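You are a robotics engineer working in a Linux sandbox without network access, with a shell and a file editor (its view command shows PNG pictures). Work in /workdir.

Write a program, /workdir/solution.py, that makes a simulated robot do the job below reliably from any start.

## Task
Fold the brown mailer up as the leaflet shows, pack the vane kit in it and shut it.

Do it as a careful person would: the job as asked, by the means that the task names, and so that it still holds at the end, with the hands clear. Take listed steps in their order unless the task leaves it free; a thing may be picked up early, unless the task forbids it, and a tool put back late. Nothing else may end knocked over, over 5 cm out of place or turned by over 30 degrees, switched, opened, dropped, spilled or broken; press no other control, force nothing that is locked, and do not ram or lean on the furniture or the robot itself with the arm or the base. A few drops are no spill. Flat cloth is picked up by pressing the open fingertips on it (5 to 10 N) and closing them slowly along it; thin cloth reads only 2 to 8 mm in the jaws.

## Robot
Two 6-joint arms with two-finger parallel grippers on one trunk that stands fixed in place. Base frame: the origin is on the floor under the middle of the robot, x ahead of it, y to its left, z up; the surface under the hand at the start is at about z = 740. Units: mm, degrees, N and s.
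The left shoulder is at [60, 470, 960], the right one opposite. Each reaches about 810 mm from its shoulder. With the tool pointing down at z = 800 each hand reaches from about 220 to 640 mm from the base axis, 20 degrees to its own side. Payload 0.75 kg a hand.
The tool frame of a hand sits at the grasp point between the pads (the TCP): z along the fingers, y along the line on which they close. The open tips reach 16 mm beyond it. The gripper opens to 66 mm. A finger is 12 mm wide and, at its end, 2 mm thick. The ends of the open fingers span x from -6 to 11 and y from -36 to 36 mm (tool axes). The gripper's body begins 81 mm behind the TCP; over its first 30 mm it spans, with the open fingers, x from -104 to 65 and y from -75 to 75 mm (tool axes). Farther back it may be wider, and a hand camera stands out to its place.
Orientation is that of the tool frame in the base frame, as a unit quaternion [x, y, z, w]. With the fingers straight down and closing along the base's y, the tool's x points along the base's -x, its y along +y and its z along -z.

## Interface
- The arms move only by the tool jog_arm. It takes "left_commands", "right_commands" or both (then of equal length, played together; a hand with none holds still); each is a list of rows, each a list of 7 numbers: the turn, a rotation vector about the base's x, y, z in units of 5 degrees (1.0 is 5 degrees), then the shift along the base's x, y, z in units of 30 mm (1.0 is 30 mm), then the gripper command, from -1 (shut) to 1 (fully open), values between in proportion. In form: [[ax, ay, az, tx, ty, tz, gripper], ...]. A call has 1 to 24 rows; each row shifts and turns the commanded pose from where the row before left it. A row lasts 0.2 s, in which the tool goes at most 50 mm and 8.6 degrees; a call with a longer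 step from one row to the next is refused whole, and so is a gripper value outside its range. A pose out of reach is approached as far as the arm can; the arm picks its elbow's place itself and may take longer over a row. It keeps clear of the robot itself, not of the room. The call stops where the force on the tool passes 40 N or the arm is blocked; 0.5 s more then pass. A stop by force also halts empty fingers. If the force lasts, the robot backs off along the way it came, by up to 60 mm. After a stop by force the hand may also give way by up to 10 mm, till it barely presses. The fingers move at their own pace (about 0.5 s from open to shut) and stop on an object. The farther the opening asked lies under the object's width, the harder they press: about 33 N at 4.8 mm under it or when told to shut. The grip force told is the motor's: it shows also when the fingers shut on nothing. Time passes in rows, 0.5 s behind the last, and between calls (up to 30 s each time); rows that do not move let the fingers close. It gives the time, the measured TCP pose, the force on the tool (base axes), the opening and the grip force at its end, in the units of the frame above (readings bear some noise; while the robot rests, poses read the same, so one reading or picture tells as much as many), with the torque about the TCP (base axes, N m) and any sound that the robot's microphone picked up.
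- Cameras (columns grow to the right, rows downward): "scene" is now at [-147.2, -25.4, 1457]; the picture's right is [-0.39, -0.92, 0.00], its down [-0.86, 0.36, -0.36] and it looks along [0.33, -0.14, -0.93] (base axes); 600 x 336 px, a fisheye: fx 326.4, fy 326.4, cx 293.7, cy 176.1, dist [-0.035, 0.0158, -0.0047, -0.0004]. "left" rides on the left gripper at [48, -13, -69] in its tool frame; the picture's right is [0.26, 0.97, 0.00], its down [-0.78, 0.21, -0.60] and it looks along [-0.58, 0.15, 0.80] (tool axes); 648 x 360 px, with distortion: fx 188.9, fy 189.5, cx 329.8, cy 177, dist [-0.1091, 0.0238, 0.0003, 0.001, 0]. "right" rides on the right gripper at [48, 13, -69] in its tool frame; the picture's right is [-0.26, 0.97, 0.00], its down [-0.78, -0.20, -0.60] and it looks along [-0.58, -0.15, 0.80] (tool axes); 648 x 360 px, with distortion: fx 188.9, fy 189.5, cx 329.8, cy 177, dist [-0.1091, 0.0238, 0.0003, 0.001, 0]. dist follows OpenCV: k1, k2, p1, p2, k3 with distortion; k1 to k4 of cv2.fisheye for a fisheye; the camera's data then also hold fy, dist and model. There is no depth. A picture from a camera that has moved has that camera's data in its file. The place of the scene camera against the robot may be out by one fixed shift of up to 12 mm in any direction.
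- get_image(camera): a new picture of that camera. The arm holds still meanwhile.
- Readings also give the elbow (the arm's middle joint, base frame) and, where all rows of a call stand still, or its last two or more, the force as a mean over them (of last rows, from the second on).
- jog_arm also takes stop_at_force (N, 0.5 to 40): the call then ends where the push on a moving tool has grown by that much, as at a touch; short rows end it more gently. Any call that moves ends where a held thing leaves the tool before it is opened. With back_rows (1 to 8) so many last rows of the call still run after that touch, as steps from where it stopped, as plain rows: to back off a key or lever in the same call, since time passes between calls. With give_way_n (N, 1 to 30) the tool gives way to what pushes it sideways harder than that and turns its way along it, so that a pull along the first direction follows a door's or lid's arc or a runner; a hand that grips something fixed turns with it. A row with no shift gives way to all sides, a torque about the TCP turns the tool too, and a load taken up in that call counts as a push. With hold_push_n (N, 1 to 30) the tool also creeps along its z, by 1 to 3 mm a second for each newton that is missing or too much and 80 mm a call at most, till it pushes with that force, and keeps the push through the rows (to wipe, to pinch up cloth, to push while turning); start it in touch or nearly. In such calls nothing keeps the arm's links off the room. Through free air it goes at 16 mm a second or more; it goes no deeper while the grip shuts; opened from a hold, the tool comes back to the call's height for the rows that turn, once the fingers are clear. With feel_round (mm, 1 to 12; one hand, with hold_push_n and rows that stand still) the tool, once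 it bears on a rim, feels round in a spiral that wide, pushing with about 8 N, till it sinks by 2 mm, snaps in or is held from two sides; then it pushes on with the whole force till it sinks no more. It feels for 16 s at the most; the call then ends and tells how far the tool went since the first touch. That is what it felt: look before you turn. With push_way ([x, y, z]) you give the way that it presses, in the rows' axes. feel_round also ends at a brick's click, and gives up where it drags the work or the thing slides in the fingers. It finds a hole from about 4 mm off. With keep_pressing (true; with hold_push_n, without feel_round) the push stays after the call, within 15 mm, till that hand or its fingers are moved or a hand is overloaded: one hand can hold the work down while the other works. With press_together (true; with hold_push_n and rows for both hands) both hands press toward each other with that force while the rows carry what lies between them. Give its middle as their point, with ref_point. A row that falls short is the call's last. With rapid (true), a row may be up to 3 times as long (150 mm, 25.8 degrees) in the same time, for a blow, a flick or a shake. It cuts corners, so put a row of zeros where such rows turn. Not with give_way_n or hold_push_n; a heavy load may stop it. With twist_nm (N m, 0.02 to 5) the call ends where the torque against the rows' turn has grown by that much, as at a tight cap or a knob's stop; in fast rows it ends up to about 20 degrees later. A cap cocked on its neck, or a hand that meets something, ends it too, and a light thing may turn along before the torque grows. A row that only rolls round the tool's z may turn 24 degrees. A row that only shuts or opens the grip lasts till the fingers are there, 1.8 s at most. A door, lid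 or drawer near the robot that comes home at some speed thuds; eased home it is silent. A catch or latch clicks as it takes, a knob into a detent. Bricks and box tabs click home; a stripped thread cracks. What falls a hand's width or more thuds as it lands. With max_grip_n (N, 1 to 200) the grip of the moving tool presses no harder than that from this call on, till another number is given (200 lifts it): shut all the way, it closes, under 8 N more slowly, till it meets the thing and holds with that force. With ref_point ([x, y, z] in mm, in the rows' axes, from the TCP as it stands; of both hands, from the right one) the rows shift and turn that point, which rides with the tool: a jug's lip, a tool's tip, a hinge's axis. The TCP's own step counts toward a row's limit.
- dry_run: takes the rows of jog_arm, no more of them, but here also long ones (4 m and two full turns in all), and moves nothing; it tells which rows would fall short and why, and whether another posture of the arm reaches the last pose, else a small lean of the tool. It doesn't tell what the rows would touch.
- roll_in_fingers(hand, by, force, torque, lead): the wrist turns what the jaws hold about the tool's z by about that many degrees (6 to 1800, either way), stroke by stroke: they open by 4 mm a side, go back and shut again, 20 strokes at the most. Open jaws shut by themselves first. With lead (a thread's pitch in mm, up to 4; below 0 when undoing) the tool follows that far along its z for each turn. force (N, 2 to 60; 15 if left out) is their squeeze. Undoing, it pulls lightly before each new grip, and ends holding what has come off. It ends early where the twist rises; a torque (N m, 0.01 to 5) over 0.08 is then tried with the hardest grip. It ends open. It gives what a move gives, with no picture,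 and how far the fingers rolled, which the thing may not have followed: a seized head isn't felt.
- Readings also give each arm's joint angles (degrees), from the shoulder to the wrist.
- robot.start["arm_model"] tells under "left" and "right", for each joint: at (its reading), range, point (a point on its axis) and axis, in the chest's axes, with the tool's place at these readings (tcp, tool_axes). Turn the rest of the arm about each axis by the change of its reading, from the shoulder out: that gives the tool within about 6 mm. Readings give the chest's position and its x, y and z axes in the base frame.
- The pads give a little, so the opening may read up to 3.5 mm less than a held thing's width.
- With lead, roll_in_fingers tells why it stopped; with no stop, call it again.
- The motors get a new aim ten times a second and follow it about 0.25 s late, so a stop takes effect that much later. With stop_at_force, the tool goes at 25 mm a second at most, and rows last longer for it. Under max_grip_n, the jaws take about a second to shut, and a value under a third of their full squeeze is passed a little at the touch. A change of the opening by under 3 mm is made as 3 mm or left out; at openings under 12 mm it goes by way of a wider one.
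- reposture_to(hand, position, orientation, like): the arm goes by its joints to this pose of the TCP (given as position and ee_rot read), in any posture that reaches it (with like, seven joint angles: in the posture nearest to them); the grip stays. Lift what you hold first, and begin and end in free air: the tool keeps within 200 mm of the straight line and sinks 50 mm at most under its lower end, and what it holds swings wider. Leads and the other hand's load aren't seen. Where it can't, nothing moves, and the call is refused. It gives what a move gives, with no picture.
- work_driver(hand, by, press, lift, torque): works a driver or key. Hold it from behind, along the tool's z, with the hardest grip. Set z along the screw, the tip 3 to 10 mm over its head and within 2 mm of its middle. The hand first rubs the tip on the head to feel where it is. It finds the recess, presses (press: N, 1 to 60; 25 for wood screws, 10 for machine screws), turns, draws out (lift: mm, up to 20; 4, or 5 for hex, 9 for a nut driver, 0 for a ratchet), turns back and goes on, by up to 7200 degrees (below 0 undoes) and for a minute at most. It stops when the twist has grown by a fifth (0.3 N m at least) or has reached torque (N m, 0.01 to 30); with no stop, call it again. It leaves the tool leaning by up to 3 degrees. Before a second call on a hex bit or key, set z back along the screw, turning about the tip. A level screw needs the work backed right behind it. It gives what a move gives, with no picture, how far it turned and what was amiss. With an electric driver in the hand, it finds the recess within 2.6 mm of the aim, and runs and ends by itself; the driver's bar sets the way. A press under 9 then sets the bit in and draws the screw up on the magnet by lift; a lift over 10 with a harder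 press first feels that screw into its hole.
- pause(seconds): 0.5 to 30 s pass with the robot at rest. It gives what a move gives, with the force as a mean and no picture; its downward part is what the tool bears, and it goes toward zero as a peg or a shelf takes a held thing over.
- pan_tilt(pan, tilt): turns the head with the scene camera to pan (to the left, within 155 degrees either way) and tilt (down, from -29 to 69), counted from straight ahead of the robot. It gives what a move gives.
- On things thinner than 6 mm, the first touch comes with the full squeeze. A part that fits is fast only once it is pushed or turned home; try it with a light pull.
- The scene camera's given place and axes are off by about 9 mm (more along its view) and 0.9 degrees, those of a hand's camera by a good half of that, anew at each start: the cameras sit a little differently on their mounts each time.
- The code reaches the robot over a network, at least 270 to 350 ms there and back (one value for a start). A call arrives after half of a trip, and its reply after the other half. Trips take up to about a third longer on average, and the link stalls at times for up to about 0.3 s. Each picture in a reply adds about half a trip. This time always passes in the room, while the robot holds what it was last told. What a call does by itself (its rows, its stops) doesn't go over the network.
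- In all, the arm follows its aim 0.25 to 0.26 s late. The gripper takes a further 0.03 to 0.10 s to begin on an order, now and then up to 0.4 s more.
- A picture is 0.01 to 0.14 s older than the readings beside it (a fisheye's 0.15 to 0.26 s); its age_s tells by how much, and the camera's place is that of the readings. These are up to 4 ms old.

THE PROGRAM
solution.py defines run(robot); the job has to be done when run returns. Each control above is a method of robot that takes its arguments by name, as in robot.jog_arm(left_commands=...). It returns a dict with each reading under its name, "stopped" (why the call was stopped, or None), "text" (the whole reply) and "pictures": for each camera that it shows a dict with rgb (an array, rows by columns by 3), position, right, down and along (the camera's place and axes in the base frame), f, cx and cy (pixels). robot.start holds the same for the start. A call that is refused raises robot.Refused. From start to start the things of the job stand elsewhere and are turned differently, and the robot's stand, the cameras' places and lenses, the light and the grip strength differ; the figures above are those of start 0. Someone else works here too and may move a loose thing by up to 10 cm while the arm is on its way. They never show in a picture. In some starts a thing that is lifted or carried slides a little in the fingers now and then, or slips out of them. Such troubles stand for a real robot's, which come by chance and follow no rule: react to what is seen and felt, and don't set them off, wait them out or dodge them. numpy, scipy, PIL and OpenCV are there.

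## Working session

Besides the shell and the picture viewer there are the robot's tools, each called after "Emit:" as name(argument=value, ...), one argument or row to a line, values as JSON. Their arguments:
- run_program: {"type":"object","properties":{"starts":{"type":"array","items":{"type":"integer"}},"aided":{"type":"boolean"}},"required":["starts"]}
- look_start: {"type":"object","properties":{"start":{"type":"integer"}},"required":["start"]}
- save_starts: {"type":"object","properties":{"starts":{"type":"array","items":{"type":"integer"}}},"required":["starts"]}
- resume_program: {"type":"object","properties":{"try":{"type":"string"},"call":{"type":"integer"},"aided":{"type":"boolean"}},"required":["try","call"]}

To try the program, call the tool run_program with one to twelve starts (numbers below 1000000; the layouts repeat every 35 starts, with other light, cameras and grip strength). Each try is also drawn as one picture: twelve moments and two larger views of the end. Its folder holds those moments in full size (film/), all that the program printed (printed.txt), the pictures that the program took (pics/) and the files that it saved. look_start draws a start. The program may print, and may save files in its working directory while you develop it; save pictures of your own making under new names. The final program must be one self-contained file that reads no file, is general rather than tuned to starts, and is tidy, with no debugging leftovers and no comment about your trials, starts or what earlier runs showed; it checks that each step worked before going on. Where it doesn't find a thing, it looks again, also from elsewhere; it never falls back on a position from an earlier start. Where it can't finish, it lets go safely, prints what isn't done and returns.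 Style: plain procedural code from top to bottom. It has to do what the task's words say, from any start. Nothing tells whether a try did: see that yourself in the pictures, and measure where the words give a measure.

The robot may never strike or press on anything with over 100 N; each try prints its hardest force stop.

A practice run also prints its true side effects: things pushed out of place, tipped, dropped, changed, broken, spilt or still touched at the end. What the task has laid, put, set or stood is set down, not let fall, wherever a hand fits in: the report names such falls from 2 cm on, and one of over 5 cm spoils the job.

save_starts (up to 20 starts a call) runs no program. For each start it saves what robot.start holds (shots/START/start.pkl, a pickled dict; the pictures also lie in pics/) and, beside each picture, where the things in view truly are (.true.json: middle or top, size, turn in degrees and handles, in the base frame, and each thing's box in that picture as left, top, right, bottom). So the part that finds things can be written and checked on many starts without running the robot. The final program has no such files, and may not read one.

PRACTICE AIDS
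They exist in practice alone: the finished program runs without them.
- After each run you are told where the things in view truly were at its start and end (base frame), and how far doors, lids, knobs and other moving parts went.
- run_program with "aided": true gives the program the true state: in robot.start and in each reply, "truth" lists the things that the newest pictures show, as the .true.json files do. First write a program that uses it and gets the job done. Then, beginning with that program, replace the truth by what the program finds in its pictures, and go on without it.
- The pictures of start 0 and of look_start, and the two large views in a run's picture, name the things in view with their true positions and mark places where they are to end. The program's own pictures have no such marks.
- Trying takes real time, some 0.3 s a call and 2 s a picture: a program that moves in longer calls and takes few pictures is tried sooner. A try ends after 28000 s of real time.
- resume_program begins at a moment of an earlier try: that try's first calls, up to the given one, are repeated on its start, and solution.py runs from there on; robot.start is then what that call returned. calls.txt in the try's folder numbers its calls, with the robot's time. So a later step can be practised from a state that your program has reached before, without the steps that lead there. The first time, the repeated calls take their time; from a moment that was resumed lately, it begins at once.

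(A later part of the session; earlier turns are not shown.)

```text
truly, parts that move: brown mailer left outer wall turns from 90 (shut) to 0 (open) degrees: -0 at the start, -0 to 90.5 on the way, 89.5 at the end; brown mailer left back ear turns from 90 (shut) to 0 (open) degrees: 0 at the start, -22.9 to 172 on the way, 90.1 at the end; brown mailer left wall top turns from 90 (shut) to 0 (open) degrees: 0 at the start, -0.3 to 93.6 on the way, 86 at the end; brown mailer left inner wall turns from 90 (shut) to 0 (open) degrees: 0 at the start, 0 to 109.4 on the way, 93.3 at the end; brown mailer back wall turns from 90 (shut) to 0 (open) degrees: -0 at the start, -0 to 144.6 on the way, 91.3 at the end; brown mailer left front ear turns from 90 (shut) to 0 (open) degrees: -0 at the start, -44.4 to 172 on the way, 89.4 at the end; brown mailer left lid wing turns from 90 (shut) to 0 (open) degrees: 0 at the start, 0 to 172 on the way, 91.2 at the end; brown mailer front wall turns from 90 (shut) to 0 (open) degrees: 0 at the start, 0 to 152.5 on the way, 89.2 at the end
The mailer is folded, packed and shut.

start 73: the program ran to its end; ended at 937 s after 445 calls; force stops 0; side effects: none; picture: runs/078_start73/film.png
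truly, at the start (base frame, mm): brown mailer middle [278.0, -43.0, 741.0], turned 29.0 degrees; vane kit middle [269.0, -213.0, 753.0], turned -155.0 degrees; brown mailer inside top [276.0, -40.0, 743.0], turned 29.0 degrees; brown mailer back wall middle [240.0, 26.0, 741.0], turned to -0.0 degrees (shut 90.0, open 0.0); brown mailer right back ear middle [334.0, 77.0, 741.0], turned to 0.0 degrees (shut 90.0, open 0.0); brown mailer right outer wall middle [379.0, 13.0, 741.0], turned to -0.0 degrees (shut 90.0, open 0.0); brown mailer right wall top middle [405.0, 27.0, 741.0], turned to 0.0 degrees (shut 90.0, open 0.0); brown mailer left front ear middle [222.0, -164.0, 741.0], turned to -0.0 degrees (shut 90.0, open 0.0); brown mailer lid middle [202.0, 93.0, 741.0], turned to -0.0 degrees (shut 90.0, open 0.0); brown mailer front wall middle [317.0, -112.0, 741.0], turned to 0.0 degrees (shut 90.0, open 0.0); brown mailer right lid wing middle [285.0, 141.0, 741.0], turned to 0.0 degrees (shut 90.0, open 0.0); brown mailer right front ear middle [410.0, -59.0, 741.0], turned to -0.0 degrees (shut 90.0, open 0.0); brown mailer right inner wall middle [430.0, 42.0, 741.0], turned to 0.0 degrees (shut 90.0, open 0.0); brown mailer left outer wall middle [178.0, -100.0, 741.0], turned to -0.0 degrees (shut 90.0, open 0.0); brown mailer tuck flap middle [166.0, 157.0, 741.0], turned to -0.0 degrees (shut 90.0, open 0.0)
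truly, at the end (base frame, mm): brown mailer middle [378.0, -4.0, 741.0], turned -90.0 degrees; vane kit middle [471.0, -330.0, 753.0], turned -176.0 degrees; brown mailer inside top [382.0, -4.0, 743.0], turned -90.0 degrees; brown mailer right lid wing middle [447.0, -100.0, 845.0], turned to 0.4 degrees (shut 90.0, open 0.0); brown mailer left wall top middle [377.0, 116.0, 787.0], turned to 39.2 degrees (shut 90.0, open 0.0); brown mailer right inner wall middle [378.0, -178.0, 743.0], turned to 0.2 degrees (shut 90.0, open 0.0); brown mailer left lid wing middle [446.0, 92.0, 845.0], turned to 0.3 degrees (shut 90.0, open 0.0); brown mailer left inner wall middle [377.0, 91.0, 798.0], turned to 71.6 degrees (shut 90.0, open 0.0); brown mailer right wall top middle [378.0, -149.0, 742.0], turned to 0.6 degrees (shut 90.0, open 0.0); brown mailer left outer wall middle [377.0, 100.0, 763.0], turned to 52.2 degrees (shut 90.0, open 0.0); brown mailer right front ear middle [347.0, -89.0, 767.0], turned to 91.1 degrees (shut 90.0, open 0.0); brown mailer right outer wall middle [378.0, -119.0, 742.0], turned to 0.4 degrees (shut 90.0, open 0.0); brown mailer tuck flap middle [458.0, -4.0, 917.0], turned to 0.3 degrees (shut 90.0, open 0.0); brown mailer lid middle [447.0, -4.0, 844.0], turned to -0.1 degrees (shut 90.0, open 0.0); brown mailer front wall middle [324.0, -5.0, 768.0], turned to 87.9 degrees (shut 90.0, open 0.0); brown mailer back wall middle [434.0, -4.0, 768.0], turned to 81.0 degrees (shut 90.0, open 0.0)
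truly, parts that move: brown mailer back wall turns from 90 (shut) to 0 (open) degrees: -0 at the start, -0.1 to 139.3 on the way, 81 at the end; brown mailer right back ear turns from 90 (shut) to 0 (open) degrees: 0 at the start, -6.7 to 172 on the way, 90.4 at the end; brown mailer right outer wall turns from 90 (shut) to 0 (open) degrees: -0 at the start, -0.1 to 9.3 on the way, 0.4 at the end; brown mailer right wall top turns from 90 (shut) to 0 (open) degrees: 0 at the start, -0.3 to 0.8 on the way, 0.6 at the end; brown mailer left front ear turns from 90 (shut) to 0 (open) degrees: -0 at the start, -23.7 to 172 on the way, 89.5 at the end; brown mailer lid turns from 90 (shut) to 0 (open) degrees: -0 at the start, -4.2 to 1.2 on the way, -0.1 at the end; brown mailer front wall turns from 90 (shut) to 0 (open) degrees: 0 at the start, 0 to 146.5 on the way, 87.9 at the end; brown mailer right lid wing turns from 90 (shut) to 0 (open) degrees: 0 at the start, -8.4 to 2.2 on the way, 0.4 at the end
Stopped: the left side wall has sprung open. Not done: the left side wall, the left tabs, the right side wall, the right tabs, packing the kit, the right wing, the left wing, shutting the lid.

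start 74: the program ran to its end; ended at 1007 s after 459 calls; force stops 0; side effects: none; picture: runs/078_start74/film.png
truly, at the start (base frame, mm): brown mailer middle [290.0, 194.0, 741.0], turned -100.0 degrees; vane kit middle [450.0, -21.0, 753.0], turned 47.0 degrees; brown mailer inside top [294.0, 193.0, 743.0], turned -100.0 degrees; brown mailer left inner wall middle [319.0, 366.0, 741.0], turned to 0.0 degrees (shut 90.0, open 0.0); brown mailer left wall top middle [314.0, 337.0, 741.0], turned to 0.0 degrees (shut 90.0, open 0.0); brown mailer left outer wall middle [309.0, 307.0, 741.0], turned to -0.0 degrees (shut 90.0, open 0.0); brown mailer left front ear middle [231.0, 313.0, 741.0], turned to -0.0 degrees (shut 90.0, open 0.0); brown mailer left back ear middle [384.0, 287.0, 741.0], turned to 0.0 degrees (shut 90.0, open 0.0); brown mailer left lid wing middle [461.0, 262.0, 741.0], turned to 0.0 degrees (shut 90.0, open 0.0); brown mailer front wall middle [212.0, 207.0, 741.0], turned to -0.0 degrees (shut 90.0, open 0.0); brown mailer back wall middle [368.0, 181.0, 741.0], turned to -0.0 degrees (shut 90.0, open 0.0); brown mailer lid middle [444.0, 168.0, 741.0], turned to -0.0 degrees (shut 90.0, open 0.0); brown mailer right outer wall middle [270.0, 81.0, 741.0], turned to -0.0 degrees (shut 90.0, open 0.0); brown mailer tuck flap middle [517.0, 155.0, 741.0], turned to -0.0 degrees (shut 90.0, open 0.0); brown mailer right back ear middle [348.0, 75.0, 741.0], turned to 0.0 degrees (shut 90.0, open 0.0); brown mailer right lid wing middle [429.0, 73.0, 741.0], turned to 0.0 degrees (shut 90.0, open 0.0)
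truly, at the end (base frame, mm): vane kit middle [380.0, -10.0, 756.0], turned 87.0 degrees; brown mailer left wall top middle [378.0, 82.0, 795.0], turned to 86.7 degrees (shut 90.0, open 0.0); brown mailer right wall top middle [381.0, -88.0, 795.0], turned to 87.1 degrees (shut 90.0, open 0.0); brown mailer left outer wall middle [378.0, 85.0, 768.0], turned to 89.5 degrees (shut 90.0, open 0.0); brown mailer right front ear middle [351.0, -89.0, 767.0], turned to 89.4 degrees (shut 90.0, open 0.0); brown mailer right outer wall middle [381.0, -92.0, 768.0], turned to 89.5 degrees (shut 90.0, open 0.0); brown mailer left lid wing middle [379.0, 74.0, 773.0], turned to 90.1 degrees (shut 90.0, open 0.0); brown mailer right inner wall middle [381.0, -85.0, 769.0], turned to 92.1 degrees (shut 90.0, open 0.0); brown mailer right lid wing middle [381.0, -80.0, 773.0], turned to 91.5 degrees (shut 90.0, open 0.0); brown mailer lid middle [380.0, -3.0, 792.0], turned to 91.4 degrees (shut 90.0, open 0.0); brown mailer front wall middle [327.0, -4.0, 768.0], turned to 89.2 degrees (shut 90.0, open 0.0); brown mailer tuck flap middle [330.0, -4.0, 767.0], turned to 88.1 degrees (shut 90.0, open 0.0); brown mailer back wall middle [432.0, -2.0, 768.0], turned to 91.2 degrees (shut 90.0, open 0.0); leaflet middle [728.0, 204.0, 873.0], turned -85.0 degrees
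truly, parts that move: brown mailer left inner wall turns from 90 (shut) to 0 (open) degrees: 0 at the start, 0 to 109.7 on the way, 92.5 at the end; brown mailer left wall top turns from 90 (shut) to 0 (open) degrees: 0 at the start, -0.4 to 97.3 on the way, 86.7 at the end; brown mailer left outer wall turns from 90 (shut) to 0 (open) degrees: -0 at the start, -0.1 to 90.5 on the way, 89.5 at the end; brown mailer left front ear turns from 90 (shut) to 0 (open) degrees: -0 at the start, -39.5 to 172 on the way, 89.4 at the end; brown mailer left back ear turns from 90 (shut) to 0 (open) degrees: 0 at the start, -23.6 to 172 on the way, 90 at the end; brown mailer left lid wing turns from 90 (shut) to 0 (open) degrees: 0 at the start, -0.3 to 172 on the way, 90.1 at the end; brown mailer front wall turns from 90 (shut) to 0 (open) degrees: -0 at the start, -0 to 151.3 on the way, 89.2 at the end; brown mailer back wall turns from 90 (shut) to 0 (open) degrees: -0 at the start, -0.1 to 144.9 on the way, 91.2 at the end
The mailer is folded, packed and shut.

start 75: the program ran to its end; ended at 976 s after 463 calls; force stops 1, the hardest at 40 N; side effects: none; picture: runs/078_start75/film.png
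truly, at the start (base frame, mm): brown mailer middle [296.0, 237.0, 741.0], turned -97.0 degrees; vane kit middle [292.0, -147.0, 753.0], turned -160.0 degrees; brown mailer inside top [300.0, 237.0, 743.0], turned -97.0 degrees; brown mailer right inner wall middle [274.0, 64.0, 741.0], turned to 0.0 degrees (shut 90.0, open 0.0); brown mailer right wall top middle [278.0, 93.0, 741.0], turned to 0.0 degrees (shut 90.0, open 0.0); brown mailer right outer wall middle [282.0, 123.0, 741.0], turned to -0.0 degrees (shut 90.0, open 0.0); brown mailer right back ear middle [359.0, 120.0, 741.0], turned to 0.0 degrees (shut 90.0, open 0.0); brown mailer right front ear middle [206.0, 140.0, 741.0], turned to -0.0 degrees (shut 90.0, open 0.0); brown mailer right lid wing middle [440.0, 121.0, 741.0], turned to 0.0 degrees (shut 90.0, open 0.0); brown mailer left inner wall middle [319.0, 410.0, 741.0], turned to 0.0 degrees (shut 90.0, open 0.0); brown mailer left wall top middle [315.0, 381.0, 741.0], turned to 0.0 degrees (shut 90.0, open 0.0); brown mailer left outer wall middle [311.0, 351.0, 741.0], turned to -0.0 degrees (shut 90.0, open 0.0); brown mailer left back ear middle [387.0, 334.0, 741.0], turned to 0.0 degrees (shut 90.0, open 0.0); brown mailer back wall middle [375.0, 227.0, 741.0], turned to -0.0 degrees (shut 90.0, open 0.0); brown mailer left front ear middle [234.0, 354.0, 741.0], turned to -0.0 degrees (shut 90.0, open 0.0); brown mailer front wall middle [218.0, 247.0, 741.0], turned to 0.0 degrees (shut 90.0, open 0.0)
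truly, at the end (base frame, mm): vane kit middle [387.0, -18.0, 756.0], turned 89.0 degrees; brown mailer right wall top middle [389.0, -96.0, 795.0], turned to 86.5 degrees (shut 90.0, open 0.0); brown mailer right front ear middle [359.0, -97.0, 767.0], turned to 89.4 degrees (shut 90.0, open 0.0); brown mailer left wall top middle [383.0, 74.0, 795.0], turned to 87.0 degrees (shut 90.0, open 0.0); brown mailer right outer wall middle [389.0, -100.0, 768.0], turned to 89.5 degrees (shut 90.0, open 0.0); brown mailer right inner wall middle [389.0, -93.0, 769.0], turned to 92.7 degrees (shut 90.0, open 0.0); brown mailer right lid wing middle [389.0, -88.0, 773.0], turned to 91.4 degrees (shut 90.0, open 0.0); brown mailer left outer wall middle [383.0, 77.0, 768.0], turned to 89.5 degrees (shut 90.0, open 0.0); brown mailer left lid wing middle [384.0, 65.0, 773.0], turned to 92.6 degrees (shut 90.0, open 0.0); brown mailer lid middle [386.0, -11.0, 792.0], turned to 91.3 degrees (shut 90.0, open 0.0); brown mailer front wall middle [333.0, -13.0, 768.0], turned to 89.2 degrees (shut 90.0, open 0.0); brown mailer tuck flap middle [336.0, -13.0, 767.0], turned to 88.2 degrees (shut 90.0, open 0.0); brown mailer back wall middle [438.0, -9.0, 768.0], turned to 91.3 degrees (shut 90.0, open 0.0)
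truly, parts that move: brown mailer right inner wall turns from 90 (shut) to 0 (open) degrees: 0 at the start, 0 to 109.1 on the way, 92.7 at the end; brown mailer right wall top turns from 90 (shut) to 0 (open) degrees: 0 at the start, 0 to 99.3 on the way, 86.5 at the end; brown mailer right outer wall turns from 90 (shut) to 0 (open) degrees: -0 at the start, -0 to 90.5 on the way, 89.5 at the end; brown mailer right back ear turns from 90 (shut) to 0 (open) degrees: 0 at the start, -24.4 to 172 on the way, 89.5 at the end; brown mailer right front ear turns from 90 (shut) to 0 (open) degrees: -0 at the start, -30.7 to 172 on the way, 89.4 at the end; brown mailer right lid wing turns from 90 (shut) to 0 (open) degrees: 0 at the start, -11.7 to 172 on the way, 91.4 at the end; brown mailer left inner wall turns from 90 (shut) to 0 (open) degrees: 0 at the start, 0 to 109 on the way, 92.3 at the end; brown mailer left wall top turns from 90 (shut) to 0 (open) degrees: 0 at the start, -0.4 to 97.3 on the way, 87 at the end
The mailer is folded, packed and shut.

start 76: the program ran to its end; ended at 965 s after 459 calls; force stops 0; side effects: none; picture: runs/078_start76/film.png
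truly, at the start (base frame, mm): brown mailer middle [320.0, 171.0, 741.0], turned -94.0 degrees; vane kit middle [383.0, -142.0, 753.0], turned -114.0 degrees; brown mailer inside top [324.0, 171.0, 743.0], turned -94.0 degrees; brown mailer right inner wall middle [309.0, -3.0, 741.0], turned to 0.0 degrees (shut 90.0, open 0.0); brown mailer right wall top middle [311.0, 27.0, 741.0], turned to 0.0 degrees (shut 90.0, open 0.0); brown mailer right outer wall middle [313.0, 56.0, 741.0], turned to -0.0 degrees (shut 90.0, open 0.0); brown mailer right back ear middle [391.0, 59.0, 741.0], turned to 0.0 degrees (shut 90.0, open 0.0); brown mailer right front ear middle [236.0, 69.0, 741.0], turned to -0.0 degrees (shut 90.0, open 0.0); brown mailer right lid wing middle [471.0, 65.0, 741.0], turned to 0.0 degrees (shut 90.0, open 0.0); brown mailer left inner wall middle [332.0, 345.0, 741.0], turned to 0.0 degrees (shut 90.0, open 0.0); brown mailer left wall top middle [330.0, 316.0, 741.0], turned to 0.0 degrees (shut 90.0, open 0.0); brown mailer left back ear middle [405.0, 274.0, 741.0], turned to 0.0 degrees (shut 90.0, open 0.0); brown mailer back wall middle [399.0, 166.0, 741.0], turned to -0.0 degrees (shut 90.0, open 0.0); brown mailer left outer wall middle [328.0, 286.0, 741.0], turned to -0.0 degrees (shut 90.0, open 0.0); brown mailer left lid wing middle [484.0, 257.0, 741.0], turned to 0.0 degrees (shut 90.0, open 0.0); brown mailer front wall middle [242.0, 176.0, 741.0], turned to 0.0 degrees (shut 90.0, open 0.0)
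truly, at the end (base frame, mm): brown mailer middle [375.0, -1.0, 741.0], turned -90.0 degrees; vane kit middle [376.0, -7.0, 756.0], turned -93.0 degrees; brown mailer left wall top middle [375.0, 84.0, 795.0], turned to 85.8 degrees (shut 90.0, open 0.0); brown mailer right wall top middle [376.0, -87.0, 795.0], turned to 86.5 degrees (shut 90.0, open 0.0); brown mailer left outer wall middle [375.0, 87.0, 768.0], turned to 89.5 degrees (shut 90.0, open 0.0); brown mailer right outer wall middle [376.0, -90.0, 768.0], turned to 89.5 degrees (shut 90.0, open 0.0); brown mailer right front ear middle [346.0, -87.0, 767.0], turned to 89.4 degrees (shut 90.0, open 0.0); brown mailer left lid wing middle [376.0, 75.0, 773.0], turned to 91.6 degrees (shut 90.0, open 0.0); brown mailer right inner wall middle [376.0, -83.0, 769.0], turned to 92.7 degrees (shut 90.0, open 0.0); brown mailer right lid wing middle [376.0, -78.0, 773.0], turned to 90.7 degrees (shut 90.0, open 0.0); brown mailer right back ear middle [405.0, -86.0, 766.0], turned to 89.5 degrees (shut 90.0, open 0.0); brown mailer lid middle [376.0, -1.0, 792.0], turned to 91.3 degrees (shut 90.0, open 0.0); brown mailer front wall middle [323.0, -2.0, 768.0], turned to 89.2 degrees (shut 90.0, open 0.0); brown mailer tuck flap middle [326.0, -2.0, 767.0], turned to 88.2 degrees (shut 90.0, open 0.0); brown mailer back wall middle [427.0, -1.0, 768.0], turned to 91.3 degrees (shut 90.0, open 0.0)
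truly, parts that move: brown mailer right inner wall turns from 90 (shut) to 0 (open) degrees: 0 at the start, 0 to 108.3 on the way, 92.7 at the end; brown mailer right wall top turns from 90 (shut) to 0 (open) degrees: 0 at the start, 0 to 98.9 on the way, 86.5 at the end; brown mailer right outer wall turns from 90 (shut) to 0 (open) degrees: -0 at the start, -0 to 90.5 on the way, 89.5 at the end; brown mailer right back ear turns from 90 (shut) to 0 (open) degrees: 0 at the start, -26.7 to 172 on the way, 89.5 at the end; brown mailer right front ear turns from 90 (shut) to 0 (open) degrees: -0 at the start, -30.4 to 172 on the way, 89.4 at the end; brown mailer right lid wing turns from 90 (shut) to 0 (open) degrees: 0 at the start, -12.3 to 172 on the way, 90.7 at the end; brown mailer left inner wall turns from 90 (shut) to 0 (open) degrees: 0 at the start, 0 to 109.1 on the way, 93.4 at the end; brown mailer left wall top turns from 90 (shut) to 0 (open) degrees: 0 at the start, -0.2 to 98.3 on the way, 85.8 at the end
The mailer is folded, packed and shut.

start 77: the program ran to its end; ended at 960 s after 452 calls; force stops 0; side effects: none; picture: runs/078_start77/film.png
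truly, at the start (base frame, mm): brown mailer middle [339.0, 241.0, 741.0], turned -85.0 degrees; vane kit middle [461.0, -55.0, 753.0], turned -118.0 degrees; brown mailer inside top [343.0, 241.0, 743.0], turned -85.0 degrees; brown mailer left inner wall middle [325.0, 414.0, 741.0], turned to 0.0 degrees (shut 90.0, open 0.0); brown mailer right inner wall middle [352.0, 67.0, 741.0], turned to 0.0 degrees (shut 90.0, open 0.0); brown mailer left wall top middle [327.0, 385.0, 741.0], turned to 0.0 degrees (shut 90.0, open 0.0); brown mailer left outer wall middle [329.0, 355.0, 741.0], turned to -0.0 degrees (shut 90.0, open 0.0); brown mailer left back ear middle [407.0, 354.0, 741.0], turned to 0.0 degrees (shut 90.0, open 0.0); brown mailer right wall top middle [350.0, 96.0, 741.0], turned to 0.0 degrees (shut 90.0, open 0.0); brown mailer right front ear middle [270.0, 127.0, 741.0], turned to -0.0 degrees (shut 90.0, open 0.0); brown mailer right outer wall middle [348.0, 126.0, 741.0], turned to -0.0 degrees (shut 90.0, open 0.0); brown mailer left front ear middle [253.0, 342.0, 741.0], turned to -0.0 degrees (shut 90.0, open 0.0); brown mailer left lid wing middle [488.0, 349.0, 741.0], turned to 0.0 degrees (shut 90.0, open 0.0); brown mailer right back ear middle [424.0, 140.0, 741.0], turned to 0.0 degrees (shut 90.0, open 0.0); brown mailer back wall middle [417.0, 247.0, 741.0], turned to -0.0 degrees (shut 90.0, open 0.0); brown mailer lid middle [495.0, 253.0, 741.0], turned to -0.0 degrees (shut 90.0, open 0.0)
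truly, at the end (base frame, mm): brown mailer middle [395.0, -4.0, 741.0], turned -84.0 degrees; vane kit middle [396.0, -8.0, 756.0], turned -87.0 degrees; brown mailer right wall top middle [404.0, -89.0, 795.0], turned to 87.3 degrees (shut 90.0, open 0.0); brown mailer right front ear middle [374.0, -92.0, 767.0], turned to 89.4 degrees (shut 90.0, open 0.0); brown mailer left wall top middle [387.0, 81.0, 795.0], turned to 86.2 degrees (shut 90.0, open 0.0); brown mailer right outer wall middle [404.0, -92.0, 768.0], turned to 89.5 degrees (shut 90.0, open 0.0); brown mailer right inner wall middle [404.0, -85.0, 769.0], turned to 91.9 degrees (shut 90.0, open 0.0); brown mailer right lid wing middle [403.0, -80.0, 773.0], turned to 91.0 degrees (shut 90.0, open 0.0); brown mailer left outer wall middle [387.0, 84.0, 768.0], turned to 89.5 degrees (shut 90.0, open 0.0); brown mailer left lid wing middle [388.0, 72.0, 773.0], turned to 92.4 degrees (shut 90.0, open 0.0); brown mailer lid middle [396.0, -4.0, 792.0], turned to 91.3 degrees (shut 90.0, open 0.0); brown mailer front wall middle [343.0, -9.0, 768.0], turned to 89.2 degrees (shut 90.0, open 0.0); brown mailer tuck flap middle [346.0, -9.0, 767.0], turned to 88.2 degrees (shut 90.0, open 0.0); brown mailer back wall middle [447.0, 1.0, 768.0], turned to 91.3 degrees (shut 90.0, open 0.0)
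truly, parts that move: brown mailer left inner wall turns from 90 (shut) to 0 (open) degrees: 0 at the start, 0 to 109.1 on the way, 93 at the end; brown mailer right inner wall turns from 90 (shut) to 0 (open) degrees: 0 at the start, 0 to 106.6 on the way, 91.9 at the end; brown mailer left wall top turns from 90 (shut) to 0 (open) degrees: 0 at the start, -0.3 to 95.2 on the way, 86.2 at the end; brown mailer left outer wall turns from 90 (shut) to 0 (open) degrees: -0 at the start, -0.1 to 90.5 on the way, 89.5 at the end; brown mailer left back ear turns from 90 (shut) to 0 (open) degrees: 0 at the start, -24.2 to 172 on the way, 90 at the end; brown mailer right wall top turns from 90 (shut) to 0 (open) degrees: 0 at the start, 0 to 98.8 on the way, 87.3 at the end; brown mailer right front ear turns from 90 (shut) to 0 (open) degrees: -0 at the start, -28.1 to 172 on the way, 89.4 at the end; brown mailer right outer wall turns from 90 (shut) to 0 (open) degrees: -0 at the start, -0 to 90.5 on the way, 89.5 at the end
The mailer is folded, packed and shut.

start 78: the program ran to its end; ended at 1009 s after 462 calls; force stops 0; side effects: none; picture: runs/078_start78/film.png
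truly, at the start (base frame, mm): brown mailer middle [308.0, 133.0, 741.0], turned -65.0 degrees; vane kit middle [412.0, -183.0, 753.0], turned 142.0 degrees; brown mailer inside top [311.0, 135.0, 743.0], turned -65.0 degrees; brown mailer left back ear middle [332.0, 264.0, 741.0], turned to 0.0 degrees (shut 90.0, open 0.0); brown mailer back wall middle [379.0, 167.0, 741.0], turned to -0.0 degrees (shut 90.0, open 0.0); brown mailer left lid wing middle [409.0, 287.0, 741.0], turned to 0.0 degrees (shut 90.0, open 0.0); brown mailer left outer wall middle [259.0, 237.0, 741.0], turned to -0.0 degrees (shut 90.0, open 0.0); brown mailer lid middle [449.0, 200.0, 741.0], turned to -0.0 degrees (shut 90.0, open 0.0); brown mailer left wall top middle [246.0, 264.0, 741.0], turned to 0.0 degrees (shut 90.0, open 0.0); brown mailer left inner wall middle [234.0, 291.0, 741.0], turned to 0.0 degrees (shut 90.0, open 0.0); brown mailer tuck flap middle [516.0, 231.0, 741.0], turned to -0.0 degrees (shut 90.0, open 0.0); brown mailer left front ear middle [192.0, 198.0, 741.0], turned to -0.0 degrees (shut 90.0, open 0.0); brown mailer right back ear middle [424.0, 69.0, 741.0], turned to 0.0 degrees (shut 90.0, open 0.0); brown mailer front wall middle [236.0, 100.0, 741.0], turned to 0.0 degrees (shut 90.0, open 0.0); brown mailer right lid wing middle [491.0, 113.0, 741.0], turned to 0.0 degrees (shut 90.0, open 0.0); brown mailer right front ear middle [283.0, 3.0, 741.0], turned to -0.0 degrees (shut 90.0, open 0.0)
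truly, at the end (base frame, mm): brown mailer middle [382.0, -5.0, 741.0], turned -89.0 degrees; vane kit middle [385.0, -11.0, 756.0], turned 87.0 degrees; brown mailer right wall top middle [384.0, -90.0, 795.0], turned to 87.0 degrees (shut 90.0, open 0.0); brown mailer left wall top middle [381.0, 80.0, 795.0], turned to 86.2 degrees (shut 90.0, open 0.0); brown mailer right front ear middle [354.0, -90.0, 767.0], turned to 89.4 degrees (shut 90.0, open 0.0); brown mailer right outer wall middle [384.0, -93.0, 768.0], turned to 89.5 degrees (shut 90.0, open 0.0); brown mailer right inner wall middle [384.0, -86.0, 769.0], turned to 92.2 degrees (shut 90.0, open 0.0); brown mailer right lid wing middle [384.0, -81.0, 773.0], turned to 91.4 degrees (shut 90.0, open 0.0); brown mailer left outer wall middle [381.0, 84.0, 768.0], turned to 89.5 degrees (shut 90.0, open 0.0); brown mailer left lid wing middle [382.0, 72.0, 773.0], turned to 91.1 degrees (shut 90.0, open 0.0); brown mailer lid middle [383.0, -5.0, 792.0], turned to 91.4 degrees (shut 90.0, open 0.0); brown mailer front wall middle [330.0, -6.0, 768.0], turned to 89.3 degrees (shut 90.0, open 0.0); brown mailer tuck flap middle [333.0, -6.0, 767.0], turned to 88.1 degrees (shut 90.0, open 0.0); brown mailer back wall middle [434.0, -4.0, 768.0], turned to 91.2 degrees (shut 90.0, open 0.0)
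truly, parts that move: brown mailer left back ear turns from 90 (shut) to 0 (open) degrees: 0 at the start, -37.6 to 172 on the way, 90 at the end; brown mailer back wall turns from 90 (shut) to 0 (open) degrees: -0 at the start, -0 to 148.9 on the way, 91.2 at the end; brown mailer left lid wing turns from 90 (shut) to 0 (open) degrees: 0 at the start, 0 to 172 on the way, 91.1 at the end; brown mailer left outer wall turns from 90 (shut) to 0 (open) degrees: -0 at the start, -0.1 to 90.5 on the way, 89.5 at the end; brown mailer lid turns from 90 (shut) to 0 (open) degrees: -0 at the start, -40.6 to 91.4 on the way, 91.4 at the end; brown mailer left wall top turns from 90 (shut) to 0 (open) degrees: 0 at the start, -0.2 to 98.5 on the way, 86.2 at the end; brown mailer left inner wall turns from 90 (shut) to 0 (open) degrees: 0 at the start, 0 to 110.3 on the way, 93 at the end; brown mailer tuck flap turns from 90 (shut) to 0 (open) degrees: -0 at the start, -0 to 125.3 on the way, 88.1 at the end
The mailer is folded, packed and shut.

start 79: the program ran to its end; ended at 960 s after 454 calls; force stops 0; side effects: none; picture: runs/078_start79/film.png
truly, at the start (base frame, mm): brown mailer middle [349.0, 27.0, 741.0], turned -67.0 degrees; vane kit middle [481.0, -197.0, 753.0], turned -141.0 degrees; brown mailer inside top [352.0, 29.0, 743.0], turned -67.0 degrees; brown mailer right front ear middle [319.0, -102.0, 741.0], turned to -0.0 degrees (shut 90.0, open 0.0); brown mailer right wall top middle [405.0, -106.0, 741.0], turned to 0.0 degrees (shut 90.0, open 0.0); brown mailer right inner wall middle [416.0, -133.0, 741.0], turned to 0.0 degrees (shut 90.0, open 0.0); brown mailer right outer wall middle [393.0, -79.0, 741.0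], turned to -0.0 degrees (shut 90.0, open 0.0); brown mailer left outer wall middle [304.0, 133.0, 741.0], turned to -0.0 degrees (shut 90.0, open 0.0); brown mailer left wall top middle [292.0, 160.0, 741.0], turned to 0.0 degrees (shut 90.0, open 0.0); brown mailer front wall middle [276.0, -4.0, 741.0], turned to 0.0 degrees (shut 90.0, open 0.0); brown mailer left back ear middle [378.0, 156.0, 741.0], turned to 0.0 degrees (shut 90.0, open 0.0); brown mailer left inner wall middle [281.0, 187.0, 741.0], turned to 0.0 degrees (shut 90.0, open 0.0); brown mailer left front ear middle [235.0, 96.0, 741.0], turned to -0.0 degrees (shut 90.0, open 0.0); brown mailer right back ear middle [462.0, -42.0, 741.0], turned to 0.0 degrees (shut 90.0, open 0.0); brown mailer back wall middle [422.0, 58.0, 741.0], turned to -0.0 degrees (shut 90.0, open 0.0); brown mailer left lid wing middle [456.0, 177.0, 741.0], turned to 0.0 degrees (shut 90.0, open 0.0)
truly, at the end (base frame, mm): brown mailer middle [383.0, 4.0, 741.0], turned -90.0 degrees; vane kit middle [386.0, 2.0, 756.0], turned -99.0 degrees; brown mailer left wall top middle [384.0, 90.0, 795.0], turned to 85.4 degrees (shut 90.0, open 0.0); brown mailer right wall top middle [383.0, -81.0, 795.0], turned to 87.2 degrees (shut 90.0, open 0.0); brown mailer left outer wall middle [384.0, 93.0, 768.0], turned to 89.5 degrees (shut 90.0, open 0.0); brown mailer left lid wing middle [384.0, 81.0, 773.0], turned to 91.5 degrees (shut 90.0, open 0.0); brown mailer right outer wall middle [383.0, -84.0, 768.0], turned to 89.5 degrees (shut 90.0, open 0.0); brown mailer right front ear middle [353.0, -80.0, 767.0], turned to 89.4 degrees (shut 90.0, open 0.0); brown mailer right inner wall middle [383.0, -77.0, 769.0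], turned to 92.1 degrees (shut 90.0, open 0.0); brown mailer right lid wing middle [383.0, -72.0, 773.0], turned to 91.6 degrees (shut 90.0, open 0.0); brown mailer right back ear middle [412.0, -81.0, 766.0], turned to 89.5 degrees (shut 90.0, open 0.0); brown mailer lid middle [384.0, 4.0, 792.0], turned to 91.4 degrees (shut 90.0, open 0.0); brown mailer front wall middle [330.0, 5.0, 768.0], turned to 89.3 degrees (shut 90.0, open 0.0); brown mailer tuck flap middle [333.0, 5.0, 767.0], turned to 88.1 degrees (shut 90.0, open 0.0); brown mailer back wall middle [435.0, 4.0, 768.0], turned to 91.2 degrees (shut 90.0, open 0.0)
truly, parts that move: brown mailer right front ear turns from 90 (shut) to 0 (open) degrees: -0 at the start, -44.6 to 172 on the way, 89.4 at the end; brown mailer right wall top turns from 90 (shut) to 0 (open) degrees: 0 at the start, 0 to 98.9 on the way, 87.2 at the end; brown mailer right inner wall turns from 90 (shut) to 0 (open) degrees: 0 at the start, 0 to 109.3 on the way, 92.1 at the end; brown mailer right outer wall turns from 90 (shut) to 0 (open) degrees: -0 at the start, -0 to 90.5 on the way, 89.5 at the end; brown mailer left outer wall turns from 90 (shut) to 0 (open) degrees: -0 at the start, -0.1 to 90.5 on the way, 89.5 at the end; brown mailer left wall top turns from 90 (shut) to 0 (open) degrees: 0 at the start, -0.3 to 94.6 on the way, 85.4 at the end; brown mailer front wall turns from 90 (shut) to 0 (open) degrees: 0 at the start, 0 to 152.6 on the way, 89.3 at the end; brown mailer left back ear turns from 90 (shut) to 0 (open) degrees: 0 at the start, -20.3 to 172 on the way, 90 at the end
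The mailer is folded, packed and shut.

start 80: the program ran to its end; ended at 1076 s after 501 calls; force stops 0; side effects: none; picture: runs/078_start80/film.png
truly, at the start (base frame, mm): brown mailer middle [424.0, 195.0, 741.0], turned -61.0 degrees; vane kit middle [557.0, -49.0, 753.0], turned -82.0 degrees; brown mailer inside top [428.0, 197.0, 743.0], turned -61.0 degrees; brown mailer right front ear middle [408.0, 63.0, 741.0], turned to -0.0 degrees (shut 90.0, open 0.0); brown mailer right inner wall middle [508.0, 42.0, 741.0], turned to 0.0 degrees (shut 90.0, open 0.0); brown mailer right wall top middle [494.0, 68.0, 741.0], turned to 0.0 degrees (shut 90.0, open 0.0); brown mailer right outer wall middle [480.0, 94.0, 741.0], turned to -0.0 degrees (shut 90.0, open 0.0); brown mailer left back ear middle [440.0, 326.0, 741.0], turned to 0.0 degrees (shut 90.0, open 0.0); brown mailer front wall middle [355.0, 156.0, 741.0], turned to 0.0 degrees (shut 90.0, open 0.0); brown mailer left lid wing middle [515.0, 355.0, 741.0], turned to 0.0 degrees (shut 90.0, open 0.0); brown mailer left wall top middle [354.0, 321.0, 741.0], turned to 0.0 degrees (shut 90.0, open 0.0); brown mailer left inner wall middle [340.0, 347.0, 741.0], turned to 0.0 degrees (shut 90.0, open 0.0); brown mailer left outer wall middle [368.0, 295.0, 741.0], turned to -0.0 degrees (shut 90.0, open 0.0); brown mailer back wall middle [493.0, 233.0, 741.0], turned to -0.0 degrees (shut 90.0, open 0.0); brown mailer lid middle [561.0, 270.0, 741.0], turned to -0.0 degrees (shut 90.0, open 0.0); brown mailer left front ear middle [304.0, 251.0, 741.0], turned to -0.0 degrees (shut 90.0, open 0.0)
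truly, at the end (base frame, mm): brown mailer middle [374.0, 2.0, 741.0], turned -89.0 degrees; vane kit middle [375.0, 1.0, 756.0], turned -99.0 degrees; brown mailer left wall top middle [372.0, 88.0, 795.0], turned to 85.5 degrees (shut 90.0, open 0.0); brown mailer right wall top middle [376.0, -83.0, 795.0], turned to 86.4 degrees (shut 90.0, open 0.0); brown mailer left outer wall middle [372.0, 91.0, 768.0], turned to 89.5 degrees (shut 90.0, open 0.0); brown mailer right front ear middle [346.0, -83.0, 767.0], turned to 89.4 degrees (shut 90.0, open 0.0); brown mailer right outer wall middle [376.0, -86.0, 768.0], turned to 89.5 degrees (shut 90.0, open 0.0); brown mailer left inner wall middle [372.0, 84.0, 769.0], turned to 93.7 degrees (shut 90.0, open 0.0); brown mailer left lid wing middle [372.0, 79.0, 773.0], turned to 91.0 degrees (shut 90.0, open 0.0); brown mailer right inner wall middle [376.0, -79.0, 769.0], turned to 92.8 degrees (shut 90.0, open 0.0); brown mailer right lid wing middle [376.0, -74.0, 773.0], turned to 91.4 degrees (shut 90.0, open 0.0); brown mailer right back ear middle [405.0, -82.0, 766.0], turned to 89.5 degrees (shut 90.0, open 0.0); brown mailer lid middle [374.0, 2.0, 792.0], turned to 91.3 degrees (shut 90.0, open 0.0); brown mailer front wall middle [321.0, 1.0, 768.0], turned to 89.2 degrees (shut 90.0, open 0.0); brown mailer tuck flap middle [324.0, 1.0, 767.0], turned to 88.2 degrees (shut 90.0, open 0.0); brown mailer back wall middle [426.0, 4.0, 768.0], turned to 91.3 degrees (shut 90.0, open 0.0)
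truly, parts that move: brown mailer right front ear turns from 90 (shut) to 0 (open) degrees: -0 at the start, -44.1 to 172 on the way, 89.4 at the end; brown mailer right inner wall turns from 90 (shut) to 0 (open) degrees: 0 at the start, 0 to 107.6 on the way, 92.8 at the end; brown mailer right wall top turns from 90 (shut) to 0 (open) degrees: 0 at the start, -0.1 to 99.2 on the way, 86.4 at the end; brown mailer right outer wall turns from 90 (shut) to 0 (open) degrees: -0 at the start, -0.1 to 90.4 on the way, 89.5 at the end; brown mailer left back ear turns from 90 (shut) to 0 (open) degrees: 0 at the start, -26.9 to 172 on the way, 90.1 at the end; brown mailer front wall turns from 90 (shut) to 0 (open) degrees: 0 at the start, 0 to 152.4 on the way, 89.2 at the end; brown mailer left lid wing turns from 90 (shut) to 0 (open) degrees: 0 at the start, 0 to 172 on the way, 91 at the end; brown mailer left wall top turns from 90 (shut) to 0 (open) degrees: 0 at the start, -0.2 to 93.5 on the way, 85.5 at the end
The mailer is folded, packed and shut.

start 86: the program ran to its end; ended at 995 s after 482 calls; force stops 0; side effects: none; picture: runs/078_start86/film.png
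truly, at the start (base frame, mm): brown mailer middle [435.0, 238.0, 741.0], turned -41.0 degrees; vane kit middle [441.0, 51.0, 753.0], turned 147.0 degrees; brown mailer inside top [438.0, 242.0, 743.0], turned -41.0 degrees; brown mailer left back ear middle [405.0, 368.0, 741.0], turned to 0.0 degrees (shut 90.0, open 0.0); brown mailer left wall top middle [326.0, 333.0, 741.0], turned to 0.0 degrees (shut 90.0, open 0.0); brown mailer left outer wall middle [349.0, 314.0, 741.0], turned to -0.0 degrees (shut 90.0, open 0.0); brown mailer left lid wing middle [466.0, 420.0, 741.0], turned to 0.0 degrees (shut 90.0, open 0.0); brown mailer left inner wall middle [304.0, 353.0, 741.0], turned to 0.0 degrees (shut 90.0, open 0.0); brown mailer back wall middle [487.0, 298.0, 741.0], turned to -0.0 degrees (shut 90.0, open 0.0); brown mailer lid middle [538.0, 357.0, 741.0], turned to -0.0 degrees (shut 90.0, open 0.0); brown mailer left front ear middle [303.0, 251.0, 741.0], turned to -0.0 degrees (shut 90.0, open 0.0); brown mailer tuck flap middle [586.0, 412.0, 741.0], turned to -0.0 degrees (shut 90.0, open 0.0); brown mailer front wall middle [384.0, 179.0, 741.0], turned to 0.0 degrees (shut 90.0, open 0.0); brown mailer right back ear middle [568.0, 226.0, 741.0], turned to 0.0 degrees (shut 90.0, open 0.0); brown mailer right lid wing middle [611.0, 294.0, 741.0], turned to 0.0 degrees (shut 90.0, open 0.0); brown mailer right outer wall middle [522.0, 163.0, 741.0], turned to -0.0 degrees (shut 90.0, open 0.0)
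truly, at the end (base frame, mm): brown mailer middle [389.0, -8.0, 741.0], turned -89.0 degrees; vane kit middle [387.0, 3.0, 756.0], turned 81.0 degrees; brown mailer right wall top middle [391.0, -94.0, 795.0], turned to 86.9 degrees (shut 90.0, open 0.0); brown mailer left wall top middle [387.0, 77.0, 795.0], turned to 86.1 degrees (shut 90.0, open 0.0); brown mailer right front ear middle [361.0, -94.0, 767.0], turned to 89.4 degrees (shut 90.0, open 0.0); brown mailer right inner wall middle [391.0, -90.0, 769.0], turned to 92.3 degrees (shut 90.0, open 0.0); brown mailer right lid wing middle [391.0, -85.0, 773.0], turned to 90.9 degrees (shut 90.0, open 0.0); brown mailer left outer wall middle [387.0, 80.0, 768.0], turned to 89.5 degrees (shut 90.0, open 0.0); brown mailer right back ear middle [420.0, -93.0, 766.0], turned to 89.5 degrees (shut 90.0, open 0.0); brown mailer left lid wing middle [388.0, 68.0, 773.0], turned to 91.0 degrees (shut 90.0, open 0.0); brown mailer lid middle [389.0, -8.0, 792.0], turned to 91.4 degrees (shut 90.0, open 0.0); brown mailer front wall middle [336.0, -10.0, 768.0], turned to 89.3 degrees (shut 90.0, open 0.0); brown mailer tuck flap middle [339.0, -10.0, 767.0], turned to 88.1 degrees (shut 90.0, open 0.0); brown mailer back wall middle [441.0, -7.0, 768.0], turned to 91.2 degrees (shut 90.0, open 0.0)
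truly, parts that move: brown mailer left back ear turns from 90 (shut) to 0 (open) degrees: 0 at the start, -21.5 to 172 on the way, 89.5 at the end; brown mailer left wall top turns from 90 (shut) to 0 (open) degrees: 0 at the start, -0.3 to 97 on the way, 86.1 at the end; brown mailer left outer wall turns from 90 (shut) to 0 (open) degrees: -0 at the start, -0.1 to 90.5 on the way, 89.5 at the end; brown mailer left lid wing turns from 90 (shut) to 0 (open) degrees: 0 at the start, 0 to 172 on the way, 91 at the end; brown mailer left inner wall turns from 90 (shut) to 0 (open) degrees: 0 at the start, 0 to 110.7 on the way, 93.1 at the end; brown mailer back wall turns from 90 (shut) to 0 (open) degrees: -0 at the start, -0.1 to 144.1 on the way, 91.2 at the end; brown mailer lid turns from 90 (shut) to 0 (open) degrees: -0 at the start, -38.7 to 91.4 on the way, 91.4 at the end; brown mailer left front ear turns from 90 (shut) to 0 (open) degrees: -0 at the start, -35.8 to 172 on the way, 89.5 at the end
The mailer is folded, packed and shut.
```

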